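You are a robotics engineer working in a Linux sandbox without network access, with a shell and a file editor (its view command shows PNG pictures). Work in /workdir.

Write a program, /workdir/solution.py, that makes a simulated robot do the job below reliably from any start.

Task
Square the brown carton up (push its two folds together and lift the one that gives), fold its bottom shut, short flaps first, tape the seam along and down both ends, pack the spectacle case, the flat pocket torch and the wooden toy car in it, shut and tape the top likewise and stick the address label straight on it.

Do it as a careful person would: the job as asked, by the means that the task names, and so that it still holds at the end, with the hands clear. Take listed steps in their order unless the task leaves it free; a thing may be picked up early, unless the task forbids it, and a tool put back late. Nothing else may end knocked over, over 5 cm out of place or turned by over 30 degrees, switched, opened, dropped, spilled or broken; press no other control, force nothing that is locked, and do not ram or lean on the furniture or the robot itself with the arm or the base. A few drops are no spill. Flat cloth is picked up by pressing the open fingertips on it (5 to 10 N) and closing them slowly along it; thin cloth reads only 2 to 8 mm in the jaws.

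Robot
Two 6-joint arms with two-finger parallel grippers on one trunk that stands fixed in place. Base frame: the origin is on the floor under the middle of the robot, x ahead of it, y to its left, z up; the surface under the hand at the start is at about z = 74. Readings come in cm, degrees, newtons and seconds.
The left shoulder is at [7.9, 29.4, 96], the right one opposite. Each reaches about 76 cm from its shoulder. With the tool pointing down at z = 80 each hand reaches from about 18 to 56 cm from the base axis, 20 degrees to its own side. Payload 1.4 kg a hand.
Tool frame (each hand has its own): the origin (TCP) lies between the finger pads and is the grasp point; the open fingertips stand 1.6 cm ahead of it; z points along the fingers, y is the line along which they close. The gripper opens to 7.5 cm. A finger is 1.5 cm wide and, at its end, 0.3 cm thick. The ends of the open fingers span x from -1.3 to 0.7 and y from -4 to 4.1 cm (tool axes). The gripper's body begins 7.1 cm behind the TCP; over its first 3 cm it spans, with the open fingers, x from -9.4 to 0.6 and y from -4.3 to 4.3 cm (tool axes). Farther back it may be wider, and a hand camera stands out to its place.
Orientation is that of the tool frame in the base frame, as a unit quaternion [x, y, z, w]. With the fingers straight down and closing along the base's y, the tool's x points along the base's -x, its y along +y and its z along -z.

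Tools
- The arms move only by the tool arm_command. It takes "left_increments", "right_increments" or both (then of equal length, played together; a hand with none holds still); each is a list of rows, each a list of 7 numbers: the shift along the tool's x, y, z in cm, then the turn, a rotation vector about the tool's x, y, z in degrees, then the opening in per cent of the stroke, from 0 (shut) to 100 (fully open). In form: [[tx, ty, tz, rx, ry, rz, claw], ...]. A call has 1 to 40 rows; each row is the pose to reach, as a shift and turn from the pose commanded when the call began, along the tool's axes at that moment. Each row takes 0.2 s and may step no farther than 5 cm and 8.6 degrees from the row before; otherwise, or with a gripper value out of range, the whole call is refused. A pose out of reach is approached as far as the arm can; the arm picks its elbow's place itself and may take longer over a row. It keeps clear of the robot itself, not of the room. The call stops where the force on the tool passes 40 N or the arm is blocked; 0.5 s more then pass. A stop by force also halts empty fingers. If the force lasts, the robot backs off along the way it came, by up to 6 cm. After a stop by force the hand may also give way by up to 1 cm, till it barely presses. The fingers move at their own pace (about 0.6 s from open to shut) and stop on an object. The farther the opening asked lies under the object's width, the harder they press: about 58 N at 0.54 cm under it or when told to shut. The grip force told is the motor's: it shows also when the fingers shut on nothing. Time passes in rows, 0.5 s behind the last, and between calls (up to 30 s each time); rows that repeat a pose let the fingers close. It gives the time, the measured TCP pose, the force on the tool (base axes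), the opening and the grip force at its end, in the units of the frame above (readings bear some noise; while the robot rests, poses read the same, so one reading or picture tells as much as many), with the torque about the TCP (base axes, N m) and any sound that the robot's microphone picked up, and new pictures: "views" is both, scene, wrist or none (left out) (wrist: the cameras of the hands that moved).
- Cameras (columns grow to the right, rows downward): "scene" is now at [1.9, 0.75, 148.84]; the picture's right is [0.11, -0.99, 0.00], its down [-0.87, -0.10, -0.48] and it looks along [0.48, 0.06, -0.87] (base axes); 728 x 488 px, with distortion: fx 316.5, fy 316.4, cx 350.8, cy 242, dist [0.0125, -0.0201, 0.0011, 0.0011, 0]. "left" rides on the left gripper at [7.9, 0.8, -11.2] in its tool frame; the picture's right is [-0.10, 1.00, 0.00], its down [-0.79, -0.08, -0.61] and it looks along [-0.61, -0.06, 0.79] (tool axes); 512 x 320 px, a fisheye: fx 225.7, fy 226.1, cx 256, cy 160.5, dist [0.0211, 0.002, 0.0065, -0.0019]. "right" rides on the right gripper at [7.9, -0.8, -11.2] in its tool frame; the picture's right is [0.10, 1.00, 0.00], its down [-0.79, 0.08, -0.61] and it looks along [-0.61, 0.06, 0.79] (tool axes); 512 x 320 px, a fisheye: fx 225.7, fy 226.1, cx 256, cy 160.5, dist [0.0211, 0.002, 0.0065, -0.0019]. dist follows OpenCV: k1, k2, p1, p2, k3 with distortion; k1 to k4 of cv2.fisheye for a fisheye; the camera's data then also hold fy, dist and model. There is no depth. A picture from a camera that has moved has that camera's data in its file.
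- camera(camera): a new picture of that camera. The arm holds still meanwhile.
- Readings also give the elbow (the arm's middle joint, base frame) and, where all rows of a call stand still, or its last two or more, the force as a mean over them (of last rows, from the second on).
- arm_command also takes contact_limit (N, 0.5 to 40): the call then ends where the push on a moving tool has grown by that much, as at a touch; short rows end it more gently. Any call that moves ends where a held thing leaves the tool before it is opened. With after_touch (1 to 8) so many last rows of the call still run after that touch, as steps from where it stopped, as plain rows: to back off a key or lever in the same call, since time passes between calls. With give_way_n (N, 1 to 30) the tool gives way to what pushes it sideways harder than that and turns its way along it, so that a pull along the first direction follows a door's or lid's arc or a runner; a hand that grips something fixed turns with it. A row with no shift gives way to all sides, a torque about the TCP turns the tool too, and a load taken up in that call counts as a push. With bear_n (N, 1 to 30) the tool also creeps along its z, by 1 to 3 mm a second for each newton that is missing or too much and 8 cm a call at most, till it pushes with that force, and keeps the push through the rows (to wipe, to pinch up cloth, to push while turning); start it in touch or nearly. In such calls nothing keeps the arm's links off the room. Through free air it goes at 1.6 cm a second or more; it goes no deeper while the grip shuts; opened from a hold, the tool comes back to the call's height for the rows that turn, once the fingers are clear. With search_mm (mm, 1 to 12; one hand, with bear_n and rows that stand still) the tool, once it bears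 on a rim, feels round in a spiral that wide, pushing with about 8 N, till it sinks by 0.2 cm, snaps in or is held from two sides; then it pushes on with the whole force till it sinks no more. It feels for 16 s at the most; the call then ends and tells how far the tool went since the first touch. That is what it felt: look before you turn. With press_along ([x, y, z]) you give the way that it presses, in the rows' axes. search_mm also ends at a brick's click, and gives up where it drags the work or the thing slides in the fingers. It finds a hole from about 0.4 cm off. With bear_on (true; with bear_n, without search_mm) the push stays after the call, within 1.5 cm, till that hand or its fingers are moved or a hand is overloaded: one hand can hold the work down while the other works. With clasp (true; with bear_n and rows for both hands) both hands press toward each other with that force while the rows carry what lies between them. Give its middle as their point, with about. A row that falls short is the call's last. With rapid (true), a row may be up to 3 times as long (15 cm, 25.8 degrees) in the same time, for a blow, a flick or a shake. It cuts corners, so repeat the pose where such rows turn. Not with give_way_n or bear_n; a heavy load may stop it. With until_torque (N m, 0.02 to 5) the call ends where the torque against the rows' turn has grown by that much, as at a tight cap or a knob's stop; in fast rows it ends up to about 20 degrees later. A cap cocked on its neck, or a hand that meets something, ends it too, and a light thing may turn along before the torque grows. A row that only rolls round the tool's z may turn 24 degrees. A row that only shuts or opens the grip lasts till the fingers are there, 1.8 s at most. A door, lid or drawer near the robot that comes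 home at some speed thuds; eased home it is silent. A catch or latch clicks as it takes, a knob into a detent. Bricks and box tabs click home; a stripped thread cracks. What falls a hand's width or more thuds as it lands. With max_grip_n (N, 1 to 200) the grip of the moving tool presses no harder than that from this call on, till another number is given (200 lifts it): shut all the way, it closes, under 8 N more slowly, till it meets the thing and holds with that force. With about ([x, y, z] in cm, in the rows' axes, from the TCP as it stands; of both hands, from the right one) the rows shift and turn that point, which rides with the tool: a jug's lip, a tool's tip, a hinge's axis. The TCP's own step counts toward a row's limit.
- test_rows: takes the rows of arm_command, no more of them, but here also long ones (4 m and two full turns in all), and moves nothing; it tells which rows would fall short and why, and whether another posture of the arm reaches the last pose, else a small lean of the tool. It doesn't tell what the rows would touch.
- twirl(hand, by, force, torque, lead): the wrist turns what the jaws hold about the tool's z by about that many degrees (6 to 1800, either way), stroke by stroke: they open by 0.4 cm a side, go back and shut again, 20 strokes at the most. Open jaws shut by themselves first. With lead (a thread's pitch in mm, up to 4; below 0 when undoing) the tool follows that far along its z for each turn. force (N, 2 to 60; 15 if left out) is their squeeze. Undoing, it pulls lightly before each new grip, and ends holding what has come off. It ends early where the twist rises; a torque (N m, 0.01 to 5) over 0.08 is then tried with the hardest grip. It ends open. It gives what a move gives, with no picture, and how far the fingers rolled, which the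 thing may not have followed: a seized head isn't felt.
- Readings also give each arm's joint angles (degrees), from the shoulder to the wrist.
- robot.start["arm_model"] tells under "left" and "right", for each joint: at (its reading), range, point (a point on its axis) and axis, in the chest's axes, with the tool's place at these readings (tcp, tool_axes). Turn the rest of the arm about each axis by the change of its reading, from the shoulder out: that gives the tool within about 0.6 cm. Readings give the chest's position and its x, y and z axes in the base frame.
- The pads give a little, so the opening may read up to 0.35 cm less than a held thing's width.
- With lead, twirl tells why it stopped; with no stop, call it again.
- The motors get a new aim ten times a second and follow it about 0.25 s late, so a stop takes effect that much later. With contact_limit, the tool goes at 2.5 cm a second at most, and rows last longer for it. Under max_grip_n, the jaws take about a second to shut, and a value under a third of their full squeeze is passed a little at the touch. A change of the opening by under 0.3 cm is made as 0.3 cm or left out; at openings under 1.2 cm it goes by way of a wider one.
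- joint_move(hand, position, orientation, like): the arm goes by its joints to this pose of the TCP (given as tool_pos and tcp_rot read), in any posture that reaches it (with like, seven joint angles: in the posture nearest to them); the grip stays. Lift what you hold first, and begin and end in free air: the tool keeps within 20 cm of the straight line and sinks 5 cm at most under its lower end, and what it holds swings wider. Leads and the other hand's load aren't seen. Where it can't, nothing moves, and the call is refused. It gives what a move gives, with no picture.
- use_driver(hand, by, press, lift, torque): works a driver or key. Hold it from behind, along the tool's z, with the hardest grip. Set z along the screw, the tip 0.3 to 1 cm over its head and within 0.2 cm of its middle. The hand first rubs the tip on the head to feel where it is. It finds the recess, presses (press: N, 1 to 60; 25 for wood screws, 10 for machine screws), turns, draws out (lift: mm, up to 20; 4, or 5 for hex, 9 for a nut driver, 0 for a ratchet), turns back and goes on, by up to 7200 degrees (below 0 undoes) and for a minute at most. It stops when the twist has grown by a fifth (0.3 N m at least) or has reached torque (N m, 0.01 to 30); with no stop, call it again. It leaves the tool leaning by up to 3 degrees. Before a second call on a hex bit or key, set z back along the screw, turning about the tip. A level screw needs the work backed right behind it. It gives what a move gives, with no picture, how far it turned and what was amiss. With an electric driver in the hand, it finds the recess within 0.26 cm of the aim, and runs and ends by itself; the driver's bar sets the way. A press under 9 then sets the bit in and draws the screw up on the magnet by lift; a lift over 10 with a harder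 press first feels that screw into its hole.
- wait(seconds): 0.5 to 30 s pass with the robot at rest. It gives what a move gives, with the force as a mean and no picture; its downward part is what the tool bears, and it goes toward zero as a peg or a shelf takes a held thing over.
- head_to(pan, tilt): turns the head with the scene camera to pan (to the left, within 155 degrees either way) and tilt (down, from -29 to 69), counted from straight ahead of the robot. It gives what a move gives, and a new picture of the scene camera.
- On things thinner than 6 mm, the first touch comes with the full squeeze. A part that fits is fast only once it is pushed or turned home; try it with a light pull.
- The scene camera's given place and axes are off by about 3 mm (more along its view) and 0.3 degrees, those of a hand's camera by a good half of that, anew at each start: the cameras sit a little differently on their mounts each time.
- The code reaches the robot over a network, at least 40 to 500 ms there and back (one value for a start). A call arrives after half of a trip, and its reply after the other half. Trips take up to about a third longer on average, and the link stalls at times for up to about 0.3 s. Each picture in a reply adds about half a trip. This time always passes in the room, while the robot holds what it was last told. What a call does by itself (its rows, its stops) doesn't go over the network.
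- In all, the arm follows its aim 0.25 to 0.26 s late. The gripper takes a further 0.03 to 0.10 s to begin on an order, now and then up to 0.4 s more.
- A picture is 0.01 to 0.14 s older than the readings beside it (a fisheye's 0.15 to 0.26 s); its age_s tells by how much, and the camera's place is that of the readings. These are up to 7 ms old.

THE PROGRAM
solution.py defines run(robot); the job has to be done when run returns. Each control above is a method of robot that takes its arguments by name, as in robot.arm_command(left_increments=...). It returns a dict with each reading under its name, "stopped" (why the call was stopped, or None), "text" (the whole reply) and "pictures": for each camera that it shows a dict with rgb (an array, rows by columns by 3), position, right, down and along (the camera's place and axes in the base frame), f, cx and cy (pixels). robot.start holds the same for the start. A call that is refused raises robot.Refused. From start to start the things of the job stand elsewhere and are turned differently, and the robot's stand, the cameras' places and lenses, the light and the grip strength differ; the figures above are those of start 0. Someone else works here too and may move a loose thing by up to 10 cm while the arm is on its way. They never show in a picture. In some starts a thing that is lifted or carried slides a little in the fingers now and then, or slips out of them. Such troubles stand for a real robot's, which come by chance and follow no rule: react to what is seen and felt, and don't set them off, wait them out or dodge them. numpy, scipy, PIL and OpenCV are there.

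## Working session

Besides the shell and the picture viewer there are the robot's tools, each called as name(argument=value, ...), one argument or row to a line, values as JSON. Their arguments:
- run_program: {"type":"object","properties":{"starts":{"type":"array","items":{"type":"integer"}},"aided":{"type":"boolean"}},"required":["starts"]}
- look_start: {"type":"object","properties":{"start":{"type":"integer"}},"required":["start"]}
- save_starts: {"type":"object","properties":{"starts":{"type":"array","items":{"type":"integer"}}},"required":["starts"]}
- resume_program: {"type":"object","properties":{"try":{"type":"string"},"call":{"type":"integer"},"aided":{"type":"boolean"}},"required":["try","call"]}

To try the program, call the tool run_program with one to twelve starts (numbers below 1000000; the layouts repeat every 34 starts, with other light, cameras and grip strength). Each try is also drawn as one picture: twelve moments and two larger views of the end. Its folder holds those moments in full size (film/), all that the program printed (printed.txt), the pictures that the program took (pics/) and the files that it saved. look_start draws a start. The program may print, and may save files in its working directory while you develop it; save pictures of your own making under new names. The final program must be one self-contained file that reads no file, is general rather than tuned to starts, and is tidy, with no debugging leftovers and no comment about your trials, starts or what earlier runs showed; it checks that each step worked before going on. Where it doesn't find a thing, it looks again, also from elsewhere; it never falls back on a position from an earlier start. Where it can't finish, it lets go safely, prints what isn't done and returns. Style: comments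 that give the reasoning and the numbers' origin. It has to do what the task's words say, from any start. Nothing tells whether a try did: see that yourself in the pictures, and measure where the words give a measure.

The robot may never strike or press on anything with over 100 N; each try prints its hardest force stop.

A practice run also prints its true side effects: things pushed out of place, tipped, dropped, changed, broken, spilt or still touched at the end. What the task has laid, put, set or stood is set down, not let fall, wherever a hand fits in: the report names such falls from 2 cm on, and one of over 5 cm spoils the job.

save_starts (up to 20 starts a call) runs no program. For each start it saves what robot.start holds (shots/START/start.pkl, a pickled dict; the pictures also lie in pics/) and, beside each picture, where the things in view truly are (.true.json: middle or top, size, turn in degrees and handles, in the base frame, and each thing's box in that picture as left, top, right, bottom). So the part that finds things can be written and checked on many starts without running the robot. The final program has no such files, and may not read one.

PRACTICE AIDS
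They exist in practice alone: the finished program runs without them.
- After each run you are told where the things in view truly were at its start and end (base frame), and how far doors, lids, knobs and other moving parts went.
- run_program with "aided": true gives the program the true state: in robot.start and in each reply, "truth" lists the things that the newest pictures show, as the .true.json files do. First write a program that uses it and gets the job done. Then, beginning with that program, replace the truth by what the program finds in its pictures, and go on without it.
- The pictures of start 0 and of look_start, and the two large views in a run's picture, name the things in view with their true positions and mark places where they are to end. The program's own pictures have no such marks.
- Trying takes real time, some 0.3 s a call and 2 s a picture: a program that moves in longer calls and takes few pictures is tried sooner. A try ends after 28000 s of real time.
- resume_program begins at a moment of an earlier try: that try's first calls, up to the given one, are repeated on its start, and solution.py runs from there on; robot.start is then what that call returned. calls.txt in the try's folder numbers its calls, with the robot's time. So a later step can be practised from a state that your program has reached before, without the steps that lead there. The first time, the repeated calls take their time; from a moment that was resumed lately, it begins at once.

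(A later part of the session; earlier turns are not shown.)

```bash
cd /workdir; ls; ls runs | tail -5; wc -l src/*.py; grep -n "def iron_short_flap" -A75 src/steps4.py
```

```text
__pycache__
build
last
pics
py
runs
shots
show
solution.py
src
start0
tools
view
086_start199
087_start190
088_start190
089_start190
090_start190
   352 src/arms.py
    38 src/base0.py
   138 src/dbg.py
   135 src/dev.py
    22 src/e1.py
    39 src/e10.py
    50 src/e11.py
    48 src/e12.py
    58 src/e13.py
    36 src/e14.py
    45 src/e15.py
    53 src/e16.py
    57 src/e17.py
    50 src/e18.py
    47 src/e19.py
    12 src/e2.py
    54 src/e20.py
    38 src/e21.py
    47 src/e22.py
    64 src/e23.py
    59 src/e24.py
    49 src/e25.py
    40 src/e26.py
    29 src/e3.py
     4 src/e30.py
     8 src/e31.py
     5 src/e32.py
     5 src/e33.py
     6 src/e34.py
    25 src/e35.py
    20 src/e4.py
     3 src/e40.py
     9 src/e41.py
    34 src/e42.py
     3 src/e43.py
     8 src/e44.py
     4 src/e45.py
     3 src/e46.py
    12 src/e47.py
     5 src/e48.py
    26 src/e5.py
     6 src/e50.py
    15 src/e51.py
    10 src/e52.py
    29 src/e6.py
    17 src/e7.py
    21 src/e8.py
    30 src/e9.py
   236 src/geo.py
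     9 src/head.py
   183 src/model.py
   266 src/see.py
   206 src/steps1.py
   279 src/steps2.py
   635 src/steps3.py
   545 src/steps4.py
   235 src/steps5.py
   168 src/steps6.py
    88 src/steps7.py
    34 src/x.py
  4752 total
37:def iron_short_flap(job, k, last):
38-    """Presses straight down on the bent flap's edge, which needs no second hand. Down between the walls, the
39-    flap squares the tube. The finger ends point to the right flap's crease, so that one can be pressed past level."""
40-    carton, first = job.carton.but(shear=90), job.carton.upper[k]
41-    # The flap's angle, how far the finger ends are past its edge and over it, and the force.
42-    stages = [(first, 3.8, 2.5, 0), (first, 3.8, -0.4, 0), (50, 3.5, -0.4, 3), (70, 2.8, -0.4, 5), (88, 2.2 + k, -0.4, 6)]
43-    tips = [carton.on_flap(k, angle, FLAP) + past * carton.seam + up * Z for angle, past, up, _ in stages]
44-    tips.append(carton.on_flap(k, last, 6.2) if k == 0 else tips[-1])
45-
46-    def way(swing, steeper):
47-        return [iron(p, bearing(carton.seam) + swing, steeper * share) for p, share in zip(tips, (0, 0, 0, 0, 0.3, 1))]
48-
49-    plan = feasible(job.choose("right", way, [(0, -8, 8), (5, 10) if k else (12, 18)], opening=0, skip=["carton"],
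50-                               work=[carton.blocks(held=k)] * 6, cost=lambda swing, _: 0.05 * abs(swing)), "press a short flap")
51-    arrive(job, "right", 0, plan.way)
52-    free = job.force("right")[2]
53-    commands = [loaded("right", job.ahead("right", T), (-stage[3] * Z, apply(T, TIP)))
54-                for T, stage in zip(plan.way[1:], stages[1:] + stages[-1:])]
55-    job.move("right", *commands, step=1.2, hold=2)
56-    # If the tube is 5 degrees off square, the flap's corner may land on a wall. It drops in when it is dragged sideways.
57-    for aside in (1.5, -1.5, 3, -3, 0):
58-        if TRACE: print("   short flap", k, len(LOG) - 1, "%.0f" % (job.force("right")[2] - free))
59-        if job.force("right")[2] - free < 9:
60-            break
61-        job.move("right", shifted(commands[-1], aside * carton.across), step=0.7, hold=2)
62-    job.call("wait", seconds=10)
63-    job.move("right", *plan.way[4::-1], step=1.5)
64-    job.put_carton(carton.folded(k, KEPT * last))
65-
66-
67-def off_the_corner(carton, k, T):
68-    """The way out of a pinch on a bent long flap. The wrist rises, for it is close to its limit and to the robot's stand."""
69-    return shifted(turned(drawn_back(T, 5.5), carton.across, 12, apply(T, -4 * Z)), 3 * carton.hinge(k, KEPT * BENT)[:3, 2])
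70-
71-
72-@again_if_missed
73-def pinch_long_flap(job, k):
74-    """Takes a long flap near its left end, with the fingers along its crease. The near one has been spread by a
75-    guessed angle, so the jaws come wider."""
76-    carton, toward, wide = (job.carton, 1, 5.5) if k == 1 else (job.carton, -1, OPEN)
77-
78-    def way(along, slant):
79-        grip = pinch(along * toward, -slant * toward, -toward, 6.3)
80-        held = [carton.hinge(k, angle) @ grip for angle in (carton.upper[k], KEPT * BENT, BENT - 4, BENT + 8)]
81-        return [shifted(held[0], 4.5 * carton.hinge(k)[:3, 2]), *held, off_the_corner(carton, k, held[1])]
82-
83-    shut = carton.folded(0, 90).folded(2, 90)
84-    work = [shut.blocks()] * 2 + [shut.blocks(held=k)] * 2 + [[]] * 2
85-    plan = job.choose("left", way, [(9.0, 9.4), (90, 86, 82, 76, 70, 60)], opening=[wide - 0.5] * 2 + [1] * 4, skip=["carton"],
86-                      work=work, mates=[job.body("right")] * 6, enough=2.0,
87-                      cost=lambda along, slant: along - 9.0 + (0.2 if k == 1 else 0.05) * (90 - slant))
88-    grasp_flap(job, "left", wide, feasible(plan, "take a long flap by its end").way[:2])
89-
90-
91-def folding(job, k, *angles):
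92-    """The left hand's poses for these angles of the long flap that it holds."""
93-    return holding(job, "left", [job.carton.folded(k, angle) for angle in angles], k)
94-
95-
96-def fold_long_flap(job, k, angle):
97-    angles = np.linspace(job.carton.upper[k], angle, 2 + int(abs(angle - job.carton.upper[k]) / 8))
98-    job.move("left", *folding(job, k, *angles[1:]), step=1.2, turn=4)
99-    job.put_carton(job.carton.folded(k, angle))
100-
101-
102-def spread_near_flap(job):
103-    """The right hand bends its flap out of the way and leaves it."""
104-    *out, back = holding(job, "right", [job.carton.folded(3, SPREAD * share) for share in (0.6, 1, 0.45)])
105-    job.move("right", *out, step=1.2, turn=5, hold=8)
106-    job.move("right", back, step=1.2, turn=5)
107-    job.put_carton(job.carton.folded(3, 0.45 * SPREAD))
108-    off_flap(job, "right", 3)
109-
110-
111-def hold_short_flaps(job):
112-    """Lays the slanted edge of the right hand's fingers across both short flaps and presses them level.
```

```bash
cd /workdir; sed -n 1,36p src/steps4.py; sed -n 111,330p src/steps4.py
```

```text
# ---------------------------------------------------------------- shutting an end
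KEPT = 0.57  # the share of a bend that a crease keeps if it has lasted 10 s
BENT = 66  # from about 74 degrees on, a finger under a long flap would meet the end wall


def iron(p, azimuth, steeper=0):
    """Finger ends at p, pointing down so far that the fingers' slanted edge lies level for 11 cm behind them."""
    return pointing(p, 54 + steeper, azimuth, 180)


@again_if_missed
def bend_short_flap(job, k):
    """Takes a short flap by its edge and bends it in as far as the hand fits between the long flaps.

    A push could not begin this: the finger ends slide on the flaps from about 8 degrees on, and the soft tube shears away.
    """
    carton = job.carton

    def way(last, *choice):
        held = [carton.hinge(k, share * last) @ pinch(*choice, reach=7.2) for share in (0, 0.3, 0.55, 0.8, 1)]
        return [shifted(held[0], 4.5 * Z)] + held

    plan = feasible(job.choose("right", way, [(55, 50, 45), (-3, -1.5, 0, 1.5, 3), range(-50, 51, 10), (1, -1)], enough=2.0,
                               opening=[OPEN] * 2 + [0.4] * 4, skip=["carton"], work=[carton.but(shear=90).blocks(held=k)] * 6,
                               cost=lambda last, along, slant, flip: 0.1 * (55 - last) + 0.004 * abs(slant)), "bend a short flap")
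    grasp_flap(job, "right", OPEN, plan.way[:2])
    job.move("right", *plan.way[2:], step=1.2, turn=4)
    job.call("wait", seconds=10)
    job.move("right", *plan.way[4:2:-1], step=1.2, turn=5)
    job.put_carton(carton.folded(k, KEPT * plan.choice[0]))
    off_flap(job, "right", k)


@again_if_missed
def hold_short_flaps(job):
    """Lays the slanted edge of the right hand's fingers across both short flaps and presses them level.

    Left as they spring back, they would jam the first long flap.
    """
    carton = job.carton
    level = carton.middle + (HEIGHT / 2 - 0.1) * Z

    def way(swing, lean, aside):
        edge = level - aside * carton.across
        forward = heading(bearing(carton.seam) + swing)
        T = turned(iron(edge + 5.6 * forward, bearing(forward)), carton.seam, lean, edge)
        # The left flap stands higher, and the heel of the fingers must not come down in front of its edge.
        return [shifted(T, up * Z - back * forward) for up, back in ((11, 2), (5.5, 2), (3.7, 0), (0, 0))]

    work = [carton.blocks()] + [carton.folded(0, 120).folded(2, 120).folded(1, a).blocks() for a in (0, 0, 20)]
    plan = feasible(job.choose("right", way, [(0, 8, 16, 24), (0, 10, 20), (0, 1, 2, 3)], opening=0, skip=["carton"], work=work,
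                               mates=job.shapes("left", folding(job, 1, 32) * 4), cost=lambda swing, lean, aside: 0.02 * (swing + lean)),
                    "hold the short flaps")
    job.opening["right"] = 0
    job.travel("right", plan.way[0])
    *down, low = [job.ahead("right", T) for T in plan.way[1:]]
    job.move("right", *down, loaded("right", low, (-7 * Z, level)), step=1.2, hold=2)
    return plan.way[0]


def bend_long_flap(job, k):
    """The left hand bends the flap that it holds till the crease has given, and leaves it where it will rest."""
    fold_long_flap(job, k, BENT)
    job.call("wait", seconds=10)
    fold_long_flap(job, k, KEPT * BENT - 2)
    # A hand that still strained at the flap would spring aside as it opens, and then drag the carton along.
    job.move("left", job.at("left"))
    job.jaws("left", 4.5)
    job.move("left", off_the_corner(job.carton, k, job.aim["left"]), step=1.2, turn=3)
    for _ in range(2):
        if room(job.body("left"), see_again(job, tilt=TIPPED).blocks()) > 0.5:
            break
        job.jaws("left", 6)
        job.move("left", shifted(job.aim["left"], 4 * job.carton.hinge(k)[:3, 2]), step=1.2)
    job.park("left")
    see_again(job)


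@again_if_missed
def iron_long_flaps(job):
    """Presses the bent long flaps level by their edges, or they would stay too far apart for two fingers to shut them.
    The wrist rolls far enough for that only with the hand slantwise across the seam."""
    to_bench(job, 5, 15)
    job.park("left")
    carton = job.carton
    bent = [k for k in (1, 3) if carton.upper[k] > 20]
    angles = np.linspace(min(carton.upper[k] for k in bent), 78, 5)
    cartons = [carton.but(upper=tuple(max(a, angle) if k in bent else a for k, a in enumerate(carton.upper)))
               for angle in (angles[0], *angles, 90)]
    edges = [np.array([c.on_flap(k, c.upper[k], FLAP) for k in bent]) for c in cartons]
    middles = [vec(*e.mean(0)[:2], e[:, 2].max()) + (i == 0) * 2.5 * Z for i, e in enumerate(edges)]

    def way(along, swing):
        forward = heading(bearing(carton.across) + swing)
        return [iron(p + along * carton.seam + 5.3 * forward, bearing(forward)) for p in middles]

    upright = [block for block in carton.folded(1, 90).blocks() if 3 not in bent and block.T[2, 3] > middles[-1][2] + 2.5]
    plan = feasible(job.choose("right", way, [(0, 3, 5, -3), range(30, 61, 5)], opening=0, skip=["carton"], enough=2.0,
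                               work=[carton.blocks()] + [upright] * 6,
                               cost=lambda along, swing: 0.03 * abs(along) + 0.03 * (swing - 30) * len(bent)), "press a long flap")
    arrive(job, "right", 0, plan.way)
    job.move("right", *[job.ahead("right", T) for T in plan.way[1:-1]], step=1.2)
    felt = job.feel(["right"], -Z, 9, 0.4, 4)["right"]
    if TRACE: print("   ironed", plan.choice, "%.1f" % (felt - apply(plan.way[-1], TIP))[2], job.force("right").round())
    if TRACE > 1: see(job)
    job.call("wait", seconds=10)
    job.move("right", *plan.way[-2::-1], step=1.5)
    for k in bent:
        job.put_carton(job.carton.folded(k, KEPT * 88))
    see_again(job)


def flap_left_up(job):
    """If the far long flap stands up, the dark inside is in view. If the near one does, it juts out beyond the carton's end."""
    carton, sight = see_again(job), job.look()
    body, card = sight.draw(carton.panels()) > 0, sight.mask("card")
    inside = sight.draw([prism(carton.T @ pose(2.2 * Y), oblong(6.5, 3.4), *[HEIGHT / 2 + CARD] * 2)]) > 0
    inside &= ~sight.behind(job.body("left"), 0.2)
    dark = sight.light < np.percentile(sight.light[card & body], 80) - 1.0
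    beyond = sight.draw([apply(carton.hinge(3, 48), [[x, 0, z] for x in (0, LENGTH / 2) for z in (0, FLAP)])]) > 0
    beyond &= ~grown(body, 4) & ~job.printed(sight)
    if TRACE: print("   dark", (dark & inside).sum(), inside.sum(), "jut", (card & beyond).sum(), beyond.sum())
    # The edge of the dark hand may take up 40 of the pixels.
    return (dark & inside).sum() > 40 + 0.2 * inside.sum() or (card & beyond).sum() > 0.4 * beyond.sum()


def seam_gapes(job):
    """A shut seam is a fifth darker than the card at the most."""
    sight = job.look()
    sharp = sight.dark_line(job.carton.T @ pose([5, 0, HEIGHT / 2 + CARD]), 8, 4, sight.mask("card"))[1]
    if TRACE: print("   gape %.2f" % sharp)
    return sharp > 0.45


def see_long_flaps(job):
    """Looks for the carton after work on its folded long flaps, which may be at rest, hooked open or held by tape."""
    states = [job.carton.upper, (88, 50, 88, 50), (88, 50, 88, 25), (88, 25, 88, 50), None]
    if not any(job.see_carton(job.carton.but(upper=upper)) for upper in states):
        raise Failed("lost sight of the carton")


def flaps_ahead(job):
    """The carton with its long flaps' angles, as the left hand's camera sees it along the seam.

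    The fingers may be nearly 3 cm and 8 degrees from their reading. That camera shares their error, which the head cannot.
    """
    sight, carton, tip = job.look("left"), job.carton, job.tip("left")
    score = np.where(sight.mask("card"), 1, -1.0 * (sight.light > -1.2))

    def seen(far, near, aside, up, *turn):
        T = pose(tip, from_rotvec(turn)) @ shifted(carton.T, aside * carton.across + up * Z - tip)
        return carton.but(T=T, upper=(88, far, 88, near))

    def fit(starts, loose):
        return sight.fit(score, lambda *p: seen(*p).panels(), starts, (loose, loose, 1.2, 0.7, 2, 2, 3))

    found = fit([(a, a, aside, up, 0, 0, 0) for a in (52, 88) for aside in range(-3, 4) for up in (-1, 0, 1)], 3)[0]
    found, share, against = fit([(*pair, *found[2:]) for pair in itertools.product((28, 40, 52, 70, 88), repeat=2)], 6)
    if TRACE: print("   ahead", len(LOG) - 1, found, "%.2f %.2f" % (share, against))
    return seen(*found) if share > 0.6 and against < 0.1 else carton.but(upper=carton.upper or (90,) * 4)


@again_if_missed
def press_long_flaps(job):
    """Presses the long flaps down with a finger on each, near their left ends, and stays there."""
    for _ in range(3):
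        carton = job.carton
        shut = carton.but(upper=None)
        spot = carton.middle + (HEIGHT / 2 + CARD) * Z - 7 * carton.seam
        plan = feasible(job.choose("left", lambda pitch: [pointing(spot + up * Z, pitch, bearing(carton.seam)) for up in (7.5, 0)],
                                   [(25, 35, 45, 55)], cost=lambda pitch: 0.02 * abs(pitch - 38), opening=OPEN, skip=["carton"],
                                   work=[carton.blocks(), shut.blocks()]), "press the long flaps")
        arrive(job, "left", OPEN, plan.way)
        job.settle({"left": plan.way[0]}, turn=True)
        seen = flaps_ahead(job)
        if TRACE: mark("hover")
        if min(seen.upper) < 33:
            # So steep a flap would pass the push on to the carton.
            job.put_carton(carton.but(upper=tuple(max(angle, 22) for angle in seen.upper)))
            raise Failed("a long flap has opened again")
        top = apply(seen.T, [-7, 0, HEIGHT / 2 + CARD])
        aside = FLAP / 2 * (sin(seen.upper[3]) - sin(seen.upper[1])) * carton.across
        high, low = (job.ahead("left", shifted(T, top + aside - spot)) for T in plan.way)
        job.move("left", high, hold=1)
        job.move("left", low, loaded("left", low, (-16 * Z, top)), step=1, hold=2)
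        # Nearer to the seam the fingers have more lever on the flaps.
        job.opening["left"] = 3.5
        job.move("left", loaded("left", shifted(low, -aside), (-14 * Z, top)), hold=4)
        job.put_carton(shut)
        if TRACE: print("   over the top %.1f" % (job.tip("left")[2] - top[2]))
        if min(seen.upper) > 75 or not flap_left_up(job) and job.tip("left")[2] < top[2] + 2 and not seam_gapes(job):
            return
        # A finger that has gone between the flaps must not hook them.
        job.jaws("left", 2.2)
        job.move("left", low, high, step=1.5)
        job.put_carton(job.carton.but(upper=seen.upper))
        see_long_flaps(job)
    raise Failed("the long flaps do not go down")


def shut_far_flap(job):
    take_long_flap(job, "right", [job.carton.folded(3, SPREAD), at_bench(job, job.carton, 90)])
    steer(job, "right")
    pinch_long_flap(job, 1)
    spread_near_flap(job)
    steer(job, "left")
    if job.carton.upper[1] > 0:
        fold_long_flap(job, 1, 0)
    above = hold_short_flaps(job)
    fold_long_flap(job, 1, 32)
    job.move("right", above, step=2)
    job.put_carton(job.carton.folded(0, 88).folded(2, 88))
    job.park("right")
    bend_long_flap(job, 1)


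def shut_near_flap(job):
    to_bench(job, 3.5, 10)
    job.park("right")
    pinch_long_flap(job, 3)
    steer(job, "left")
    bend_long_flap(job, 3)


def shut_end(job):
    """Short flaps, then long flaps, as far as they are not folded yet. A flap that has been level rests at 50 degrees."""
    ready_gun(job)
    to_bench(job, 2.5, 6)
    job.park("left")
    # The goods leave room for a flap to go 16 degrees past level.
    for k, last in ((0, 106 if job.packed else 115), (2, 88)):
        if job.carton.upper[k] < 20:
            bend_short_flap(job, k)
            see_again(job, 8)
        if job.carton.upper[k] < 48:
            iron_short_flap(job, k, last)
            see_again(job)
    for k, step in ((1, shut_far_flap), (3, shut_near_flap)):
        if job.carton.upper[k] < 28:
            step(job)
        if job.carton.upper[k] < 48:
            iron_long_flaps(job)


# ---------------------------------------------------------------- taping
END = LENGTH / 2 + CARD + ROLLER  # from the carton's middle to the roller on an end wall
TAIL = 4.8  # the tape goes about so far down the ends on the leaflet
WALL_SWERVE = 0.45  # on the left end, the play in the wrist lets the roller go so much farther from the robot than it reads


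class Seam:
    """The roller's place is given by how far it is along the seam, from the middle toward the left end, and how high
    over the top. The gun hangs nose down and leans back by so many degrees."""
```

```bash
cd /workdir; cat src/steps7.py; grep -n "def set_square" -B2 -A50 src/steps3.py; cat src/e52.py
```

```text
# ---------------------------------------------------------------- the job
def survey(job):
    job.search(*KINDS)
    job.bench = choose_bench(job)


def form_carton(job):
    if "carton" in job.places:
        square_up(job)
    job.park("right")
    stand_up(job)
    set_square(job)


def drop_flap(job, hand):
    """Opens a pinch on a flap, which springs back halfway. A finger may be under it, so the jaws open only a little."""
    carton = job.carton
    if carton and carton.upper:
        k = min(range(4), key=lambda k: math.dist(job.tip(hand), carton.on_flap(k, carton.upper[k], FLAP / 2)))
        job.carton = carton.folded(k, carton.upper[k] / 2)
    job.jaws(hand, 2.0)


def free_hands(job):
    """Lets go of the carton, takes the hands away and lays down what they hold. A label stays in the fingers."""
    for hand in HANDS:
        with contextlib.suppress(Stopped):
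            if hand in job.held:
                job.move(hand, shifted(job.at(hand), 3 * Z), step=1.2)
            elif job.pinching(hand):
                drop_flap(job, hand)
    for hand in sorted(HANDS, key=lambda h: h in job.held):
        if room(job.body(hand), job.others()) < 0:
            job.back_off(hand)
        if hand in job.held and job.width(hand) > 1.2:
            set_down(job, hand)
        elif hand in job.held:
            let_go(job, hand)
        job.park(hand)


def take_stock(job):
    """Looks again for all that can have moved."""
    job.reserve()
    if "carton" in job.places:
        has_opened(job)
    elif job.carton.lower is None and job.carton.upper is not None and not job.packed and max(job.carton.upper) < 20:
        upright = at_bench(job, job.carton, 90)
        upright = upright.moved((job.carton.middle - upright.middle) * (1, 1, 0), bearing(job.carton.seam) - bearing(upright.seam))
        see_which(job, upright, upright.but(T=turned(upright.T, upright.seam, 90, upright.middle)).resting())
    elif job.carton.upper and job.carton.upper[3] > 20:
        see_long_flaps(job)
    else:
        see_again(job, 20 * job.carton.soft)
    job.search(*[name for name in LOOSE if name not in job.packed])


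STEPS = [("find the things", survey), ("square the carton up", form_carton),
         ("fold the bottom shut", shut_end), ("tape the bottom", tape_seam),
         ("turn the carton over", turn_over), ("pack the goods", pack),
         ("fold the top shut", shut_end), ("tape the top", tape_seam),
         ("stick the label on", stick_label)]


def attempt(job, step, tries=5):
    """A step goes on from the state that it finds. So after any trouble it is begun again, with free hands and a new look."""
    for again in range(tries):
        try:
            if again and job.bench is not None:
                free_hands(job)
                take_stock(job)
            step(job)
            return True
        except Exception as trouble:
            print("Trouble:", trouble)
            if TRACE: where(trouble)
    return False


def do_job(job):
    undone = [what for what, _ in itertools.dropwhile(lambda entry: attempt(job, entry[1]), STEPS)]
    attempt(job, free_hands)
    if job.gun_home is not None and not attempt(job, return_gun):
        undone.append("lay the tape gun back")
    attempt(job, free_hands)
    print("Not done: " + "; ".join(undone) if undone else "The carton is packed, taped and labelled.")
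602-
603-
604:def set_square(job):
605-    """Shears the tube to square by its two long flaps: as far past it as it goes first, since the creases keep only two
606-    thirds of a bend."""
607-    if not job.pinching("left"):
608-        carton = see_again(job, 20)
609-        take_long_flap(job, "left", [at_bench(job, carton, shear) for shear in (carton.shear, 90, 133)])
610-    steer(job, "left", 25, TIPPED)
611-    carton = see_again(job, 10)
612-
613-    def stages(*shears):
614-        return [at_bench(job, carton, shear).moved(0.6 * Z - 5 * max(0, -cos(shear)) * job.bench[:3, 0]) for shear in shears]
615-
616-    take_long_flap(job, "right", stages(carton.shear, 90, 133))
617-    lead_by_flaps(job, stages(*np.linspace(carton.shear, 133, 9)))
618-    job.call("wait", seconds=10)
619-    lead_by_flaps(job, stages(*range(120, 89, -10)) + [at_bench(job, carton, 90).folded(1, 0)], hold=2)
620-    off_both_flaps(job)
621-    if abs(see_again(job, 10).shear - 90) > 12:
622-        raise Failed("the carton does not stay square")
623-
624-
625-def spread_long_flaps(job):
626-    """Bends both long flaps outward, which makes room for the wrist's motor in packing. Pulled apart, they keep the
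627-    carton from tipping."""
628-    def spread(share):
629-        return at_bench(job, job.carton, 90).folded(1, share * SPREAD).folded(3, share * SPREAD)
630-
631-    take_both_flaps(job, [spread(0), spread(1)])
632-    lead_by_flaps(job, [spread(0.3), spread(0.65), spread(1)], turn=5, hold=8)
633-    lead_by_flaps(job, [spread(0.45)], turn=5)
634-    off_both_flaps(job)
635-    see_again(job)
TRACE=1
_m=Arms.move
def move(job,hand,*way,**k):
    _m(job,hand,*way,**k); see(job)
def main(job):
    KEEP['plans']=True
    Arms.move=move
    iron_short_flap(job,0,115); see_again(job)
    Arms.move=_m
    shut_end(job)
```

```bash
cd /workdir; cat tools/st.py; cat tools/tr.py; grep -n "set_square\|bend_short_flap\|iron_short\|Trouble\|shear" runs/086_start190/printed.txt | head -30; sed -n 1,138p src/dbg.py
```

```text
# exec(open('tools/st.py').read()); job=load('063','lay_gun_down')
import pickle,glob
exec(open('/workdir/solution.py').read().split("RESUME='")[0].split("RESUME=b")[0])
def load(run,tag=None):
    d=sorted(glob.glob(f'/workdir/runs/{run}*'))[0]; L=pickle.load(open(d+'/log.pkl','rb'))
    if tag is None: i=len(L)-1
    elif isinstance(tag,int): i=tag
    else: i=[j for j,l in enumerate(L) if l.get('tag')==tag][-1]
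    snap=[l['job'] for l in L[:i+1] if 'job' in l][-1]
    class R: start=[l for l in L[:i+1] if 'left_tool_pos' in l][-1]
    job=Job(R); j,k=pickle.loads(snap); vars(job).update(unplain(j)); return job
def sight_at(run,i,cam='scene'):
    import json
    d=sorted(glob.glob(f'/workdir/runs/{run}*'))[0]; pics=[p for p in sorted(glob.glob(d+'/pics/*.png'),key=lambda f:int(os.path.basename(f).split('_')[0])) if not os.path.basename(p).startswith('000')]
    idx=[int(l.split()[0]) for l in open(d+'/calls.txt') if l.split()[-1] in('camera','head_to')][-len(pics):]
    if os.path.exists(d+'/offset'): idx=[k-int(open(d+'/offset').read()) for k in idx]
    p=min((abs(k-i),p) for k,p in zip(idx,pics) if cam in os.path.basename(p))[1]
    j=json.load(open(p[:-4]+'.json')); j['rgb']=cv2.imread(p)[...,::-1].copy(); c=table_colour(j['rgb'])
    return Sight(j,c if c is not None else load(run,i).colours['scene'],None if cam=='scene' else load(run,i).at(cam)[:3,3])
# ./py tools/tr.py RUN [i j]: carton truth at each scene picture
import sys,pickle,glob
L=pickle.load(open((glob.glob(f'/workdir/runs/{sys.argv[1]}*')[0] if '_start' not in sys.argv[1] else f'/workdir/runs/{sys.argv[1]}')+'/log.pkl','rb'))
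a,b=(int(sys.argv[2]),int(sys.argv[3])) if len(sys.argv)>3 else (0,len(L))
for i in range(a,min(b+1,len(L))):
    t={x['name'].replace('brown carton ',''):x for x in L[i].get('truth') or []}
    c=t.get('brown carton'); g=lambda k:round(t[k]['now']) if k in t else '-'
    if len(sys.argv)>4:
        for n in sys.argv[4:]:
            for k,x in t.items():
                if n in k: print(i,k,x.get('centre'),x.get('yaw'),x.get('tilt'))
    elif c and 'left_cmd' not in L[i] and 'right_cmd' not in L[i]: print(i,c.get('centre'),c.get('yaw'),c.get('tilt'),'walls',*[g(k+' wall') for k in('left','back','right')],'bot',*[g(k+' bottom flap') for k in('left','right','front','back')],'top',*[g(k+' top flap') for k in('left','right','front','back')],L[i].get('tag',''))
3:   seen [ 50.8 -16.1  79.6] -98 41 moved [0.7 1.2] err [ 0.9 -0.3 -0. ] 0 true shear [43.1] tilt 0
5:   seen [ 51.1 -16.2  79.5] -98 40 moved [ 0.3 -0.1] err [ 1.3 -0.3 -0. ] 0 true shear [43.1] tilt 0
6:   seen [ 51.9 -16.9  79.1] -95 36 moved [ 0.8 -0.7] err [ 1.2 -0.4 -0. ] 0 true shear [38.5] tilt 0
7:   seen [ 51.9 -17.   79. ] -95 36 moved [-0.  -0.1] err [ 1.1 -0.4 -0. ] 0 true shear [38.5] tilt 0
8:   seen [ 51.6 -15.8  79.1] -94 37 moved [-0.3  1.1] err [ 1.  -0.3 -0. ] 0 true shear [38.5] tilt 0
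10:   seen [ 51.6 -15.9  79.1] -94 36 moved [ 0.1 -0.1] err [ 1.1 -0.4 -0. ] 0 true shear [38.5] tilt 0
11:   seen [ 48.9 -15.6  79.5] -96 40 moved [-2.7  0.3] err [ 1.  -0.5 -0. ] -1 true shear [38.8] tilt 0
13:   seen [ 48.9 -15.6  79.5] -96 40 moved [0. 0.] err [ 1.1 -0.5 -0. ] -1 true shear [38.8] tilt 0
14:   seen [ 49.5 -16.   79.5] -93 40 moved [ 0.5 -0.5] err [ 1.  -0.3 -0. ] 0 true shear [40.9] tilt 0
16:   seen [ 49.4 -16.1  79.6] -93 41 moved [-0.1 -0. ] err [ 0.9 -0.4 -0. ] 0 true shear [40.9] tilt 0
17:   seen [ 50.  -16.2  79.6] -94 41 moved [ 0.6 -0.1] err [ 1.  -0.4 -0. ] -1 true shear [42.0] tilt 0
18:Trouble: cannot get hold of a flap
20:   seen [ 49.9 -16.1  79.5] -93 40 moved [-0.1  0.1] err [ 0.9 -0.3 -0. ] 0 true shear [] tilt 0
23:   seen [ 49.9 -16.2  79.6] -94 41 moved [-0. -0.] err [ 0.9 -0.4 -0. ] -1 true shear [42.0] tilt 0
24:   seen [ 50.7 -16.4  79.5] -94 40 moved [ 0.8 -0.3] err [ 1.1 -0.3 -0. ] 0 true shear [42.9] tilt 0
26:   seen [ 50.8 -16.5  79.4] -94 40 moved [ 0.2 -0.1] err [ 1.2 -0.3 -0. ] 0 true shear [42.6] tilt 0
27:   seen [ 49.5 -15.6  79.3] -94 39 moved [-1.3  0.9] err [ 1.2 -0.5 -0. ] -1 true shear [37.2] tilt 0
29:   seen [ 49.5 -15.6  79.3] -94 39 moved [-0.1  0.1] err [ 1.1 -0.4 -0. ] -1 true shear [37.2] tilt 0
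30:   seen [ 49.9 -15.6  79.3] -94 38 moved [ 0.4 -0. ] err [ 1.  -0.3 -0. ] 0 true shear [39.3] tilt 0
32:   seen [ 49.8 -15.7  79.3] -93 39 moved [-0.1 -0.1] err [ 0.8 -0.4 -0. ] 1 true shear [39.3] tilt 0
33:   seen [ 48.9 -15.7  79.6] -93 41 moved [-0.8 -0. ] err [ 0.8 -0.6 -0. ] 1 true shear [40.8] tilt 0
35:   seen [ 49.  -15.7  79.6] -94 41 moved [ 0.1 -0. ] err [ 0.9 -0.6 -0. ] 0 true shear [40.8] tilt 0
36:   seen [ 49.5 -15.8  79.6] -94 41 moved [ 0.6 -0.1] err [ 0.8 -0.4 -0. ] 0 true shear [41.7] tilt 0
37:Trouble: cannot get hold of a flap
39:   seen [ 49.6 -15.8  79.6] -94 41 moved [0. 0.] err [ 0.8 -0.3 -0. ] 0 true shear [] tilt 0
42:   seen [ 49.5 -15.8  79.6] -94 41 moved [-0.1 -0. ] err [ 0.8 -0.4 -0. ] 0 true shear [41.7] tilt 0
43:   seen [ 50.2 -15.9  79.5] -95 40 moved [ 0.7 -0.1] err [ 1.1 -0.3 -0. ] 0 true shear [42.4] tilt 0
45:   seen [ 50.2 -15.9  79.5] -95 40 moved [0. 0.] err [ 1.1 -0.2 -0. ] 0 true shear [42.4] tilt 0
47:   seen [ 45.5 -17.8  87.4] -59 50 moved [ 0.4 -1.5] err [ 1.   0.1 -0.2] -2 true shear [51.5] tilt 92
48:   seen [ 45.1 -18.2  87. ] -56 52 moved [ 0.3 -0.5] err [ 1.3 -0.3 -0.2] -1 true shear [51.5] tilt 90

import pickle, json, time, os, sys, itertools, traceback
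np.set_printoptions(precision=1, suppress=True, linewidth=170)
VERBOSE=False; DRY=False; TRUTH={}; LOG=[]; KEEP={}; RESUME=None; JOB=[]
def snapshot(s): return pickle.dumps(({k:v for k,v in vars(s).items() if k not in('robot','now')},KEEP)) if False else pickle.dumps((plain({k:v for k,v in vars(s).items() if k not in('robot','now','random')}),plain(KEEP)))
def plain(v):
    if isinstance(v,Block): return ('#B',v.T,v.half*2)
    if isinstance(v,Carton): return ('#C',v.T,v.shear,v.upper,v.lower)
    if isinstance(v,dict): return {k:plain(x) for k,x in v.items()}
    if isinstance(v,list): return [plain(x) for x in v]
    return v
def unplain(v):
    if isinstance(v,tuple) and v and isinstance(v[0],str) and v[0] in('#B','#C'): return (Block if v[0]=='#B' else Carton)(*v[1:])
    if isinstance(v,dict): return {k:unplain(x) for k,x in v.items()}
    if isinstance(v,list): return [unplain(x) for x in v]
    return v
_note=Arms.note
def note(s,r):
    if r.get('truth') and (r.get('pictures') or {}).get('scene') is not None:
        for k in [k for k,v in TRUTH.items() if 'now' in v]: del TRUTH[k]
    for t in r.get('truth') or []: TRUTH[t['name'].replace('brown carton ','')]=t
    LOG.append({k:v for k,v in r.items() if k!='pictures'})
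    if 'heard:' in r.get('text',''):
        heard=r['text'].split('heard:')[1].split('\n')[0].strip()
        if heard.replace('rip','').strip(', ') not in('','nothing'): print('   heard',len(LOG)-1,heard[:60])
    return _note(s,r)
Arms.note=note
def mark(tag):
    s=JOB[0]; LOG[-1]['job']=snapshot(s); LOG[-1]['known']=dict(TRUTH); LOG[-1]['tag']=tag
    print(f"== {tag} #{len(LOG)-1} t{s.now['t']:.0f} cpu{time.process_time():.0f}")
_play=Arms.play
def play(s,paths,**k):
    for h,p in paths.items():
        m=min(solve(h,T)[1] for T in p)
        if m<-1: print('  !! margin',len(LOG),h,round(m,1),solve(h,min(p,key=lambda T:solve(h,T)[1]))[0].round(),[f.name for f in traceback.extract_stack() if f.name not in('play','glide','move','jaws','follow','travel','settle')][-1])
    try: _play(s,paths,**k)
    finally:
        r=s.now; LOG[-1]['job']=snapshot(s)
        notes=[l for l in r['text'].split('\n') if l and not any(l.startswith(w) for w in('t:','left_','right_','chest','head pan','left joints allow','right joints allow','stops so far','heard'))]
        for h,p in paths.items():
            M=s.at(h); LOG[-1][h+'_cmd']=p[-1]
            if VERBOSE or r['stopped'] or notes: print(f"#{len(LOG)-1} t{r['t']:.0f} {h[0]}",M[:3,3].round(1),'e',(M[:3,3]-p[-1][:3,3]).round(1),round(gap(M,p[-1])[1]),'F',s.force(h).round(),'w',s.width(h),(r['stopped'] or '')[:90],' | '.join(notes)[:140])
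Arms.play=play
_init=Job.__init__
def init(s,robot):
    _init(s,robot); JOB[:]=[s]
    if RESUME:
        import base64,zlib
        R=pickle.loads(zlib.decompress(base64.b64decode(RESUME))); TRUTH.update(R['truth'])
        j,k=pickle.loads(R['job']); vars(s).update(unplain(j)); KEEP.update(unplain(k))
    LOG[-1].update(job=snapshot(s),known=dict(TRUTH))
Job.__init__=init
WHY={}
def why(s,hand,way,opening=None,skip=(),work=None,mates=None,**k):
    out=[]; held=len(s.load[hand])
    for i,(T,w) in enumerate(zip(way,np.broadcast_to(opening,len(way)))):
        q,m=solve(hand,T); j=np.minimum(q-Q_LO,Q_HI-q); out.append((m/5,i,'q%d=%d'%(j.argmin(),q[j.argmin()]) if j.min()<=m+1e-6 else 'reach'))
        b=s.shape(hand,q,w); rest=np.delete(b[held:],FINGER_ENDS,0); ids=np.delete(np.arange(len(b)-held),FINGER_ENDS)
        for n,ks in s.blocks.items():
            if n not in skip: out.append((room(b,ks),i,n))
        out.append((own_room(hand,b),i,'own')); out.append((2.5*((rest[:,2]-rest[:,3]).min()-TABLE),i,'table'))
        for n,blk in enumerate(work[i] if work else()):
            d=blk.distance(rest[:,:3])-rest[:,3]; out.append((2.5*d.min(),i,'work%d/ball%d'%(n,ids[d.argmin()])))
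        if mates: out.append((between(b,mates[i]),i,'mate'))
    return '%s %s@%d=%.1f'%(hand[0],*min(out)[:0:-1],min(out)[0])
_choose=Arms.choose
def choose(s,hand,make,choices,cost=None,enough=3.0,**k):
    p=_choose(s,hand,make,choices,cost,enough,**k)
    if p.way: WHY[id(p.way)]=(p.way,why(s,hand,p.way,**k))
    return p
Arms.choose=choose
_feasible=feasible
def feasible(plan,what,least=-3.0):
    ways=plan.way.values() if isinstance(plan.way,dict) else [plan.way]
    if isinstance(plan.way,np.ndarray): return (print('  plan',round(float(plan.score),1),what,'()',plan.choice[0],plan.way[:2,3]) if VERBOSE or DRY or plan.score<0 or KEEP.get('plans') else 0) or _feasible(plan,what,least)
    if VERBOSE or DRY or plan.score<0 or KEEP.get('plans'): print('  plan',round(float(plan.score),1),what,tuple(plan.choice.values()) if isinstance(plan.choice,dict) else plan.choice,*[WHY.get(id(w),'--')[1] for w in ways])
    return _feasible(plan,what,least)
def state(tag=''):
    t=TRUTH; c=t.get('brown carton',{})
    g=lambda k:round(t[k]['now']) if k in t else '-'
    if c: print('   TRUTH',tag,c.get('centre'),c.get('yaw'),c.get('tilt'),'walls',*[g(k+' wall') for k in('left','back','right')],'bot',*[g(k+' bottom flap') for k in('left','right','front','back')],'top',*[g(k+' top flap') for k in('left','right','front','back')])
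def see(job,tag=''):
    if not DRY: job.look(); state(tag)
_see=Job.see_carton
def see_carton(s,guess,*a,**k):
    K=_see(s,guess,*a,**k); c=TRUTH.get('brown carton')
    if K is None: print('   carton not seen')
    elif c:
        e=min([K.side(i)[0]+.17*K.side(i)[2]-c['centre'] for i in(1,3)],key=np.linalg.norm); w=[TRUTH[n]['now'] for n in('left wall','right wall') if n in TRUTH]
        print('   seen',K.middle,round(bearing(K.seam)),round(K.shear),'moved',(K.middle-guess.middle)[:2],'err',e,round(wrap(bearing(K.seam)-c['yaw'],180)),'true shear',w[:1],'tilt',c['tilt'])
    return K
Job.see_carton=see_carton
def traced(f,n):
    def g(job,*a,**k):
        r=f(job,*a,**k)
        if KEEP.get('plans'): see(job)
        mark('moved '+a[0] if n.startswith('move_') else n+' '+a[0] if n=='pack_good' else n); return r
    return g
for _n in 'slide_to bend_short_flap iron_short_flap spread_near_flap hold_short_flaps bend_long_flap iron_long_flaps draw_tape move_good move_gun slide_carton square_up stand_up set_square shut_end tape_seam lay_over turn_over pack_good take_label lay_label stick_label press_long_flaps spread_long_flaps take_stock return_gun survey'.split():
    if _n in globals(): globals()[_n]=traced(globals()[_n],_n)
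STEPS=[(w,globals()[f.__name__]) for w,f in STEPS]
TRACE=False
def true_roller(job,seam):
    if DRY or TRACE<2: return ''
    job.look(); g=TRUTH.get('blue tape gun'); G=job.at('right')@inv(TAPING_GRIP); d=vec(*g['centre'])-apply(G,[-14.15,5,0]); return vec(d@seam.way,d@cross(seam.way,Z),d[2])
def true_label(job):
    l,c=TRUTH.get('address label'),TRUTH.get('brown carton')
    return l and c and 'true yaw %.0f'%wrap(l['yaw']-c['yaw'],90)+' tilt %d z'%l['tilt']+str(l.get('foot_top_z'))
def dry_patch():
    def roller(s,job):
        p=(job.aim['right']@inv(s.grip))[:3,3]-s.top; a,z=p@s.way,p[2]
        f=sys._getframe(1).f_locals.get('stages',[(0,3)])[-1]; a,z=f[0],f[1]
        return (END,-1,0) if a>END-.5 and z>0 else (a+2*(a<-10),1.2,0) if z>1.1 else (END*np.sign(a),z,0)
    Arms.press=lambda s,h,T,f:s.move(h,T); Seam.centre=lambda *a:0; Squeeze.slack=lambda s:-1.2; Seam.roller=roller; _d=draw_tape; Sight0=type('S',(),dict(mask=lambda s,*a:np.zeros((2,2),bool),draw=lambda s,*a:np.ones((2,2)))); _l=Job.look; Job.look=lambda s,*a,**k:(_l(s,*a,**k),Sight0())[1]
    Job.review=lambda s,sight:True; globals().update(see_which=lambda job,*g:job.put_carton(g[1]) or job.park(*HANDS),flap_left_up=lambda job:0,flaps_ahead=lambda job:job.carton,seam_gapes=lambda job:False,see_label=lambda job,place:place); globals().update(shows_inside=lambda job,name:True,tape_shows=lambda job:True,draw_tape=lambda job:_d(job) or True)
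def where(e):
    print('FAILED' if DRY else '   at #%d'%(len(LOG)-1),repr(e)[:100 if DRY else 0],[f'{f.name}:{f.lineno}' for f in traceback.extract_tb(e.__traceback__)[1:] if f.name not in('g','repeated','feasible','play','glide','move')])
    if DRY: raise SystemExit
def finish():
    pickle.dump(LOG,open('log.pkl','wb')); print(' '*2600)
def run(robot):
    job=Job(robot)
    try: main(job)
    except SystemExit: pass
    except Exception as e:
        print('FAILED',repr(e),[f'{f.name}:{f.lineno}' for f in traceback.extract_tb(e.__traceback__)[2:] if f.name not in('g','repeated','feasible','play','glide','move')]); KEEP['failed']=repr(e)
    if not DRY: job.call('head_to',pan=150,tilt=-20); finish()
def probe(job,tag=''):
    see(job,tag)
    for h in HANDS: print('      ',h[0],'tip',job.tip(h),'lag',job.tip(h)-apply(job.aim[h],TIP),'F',job.force(h).round())

_follow=Squeeze.follow
def follow(s,stages,**k):
    if not KEEP.get('probe') or DRY or len(stages)<3 or stages[0][0]>stages[-1][0]: return _follow(s,stages,**k)
    for st in stages:
        _follow(s,[st],**k); j=s.job; j.look(); c=TRUTH['brown carton']; w=[TRUTH[n]['now'] for n in('left wall','right wall') if n in TRUTH]
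        print('     cmd',st[0],round(st[1]),'true',w[:1],'tilt',c['tilt'],'z',c['centre'][2],'slack %.1f'%s.slack(),*[(j.tip(h)[2]-s.unloaded(h)[2]).round(1) for h in HANDS],*[j.force(h)[1:].round() for h in HANDS])
Squeeze.follow=follow
```

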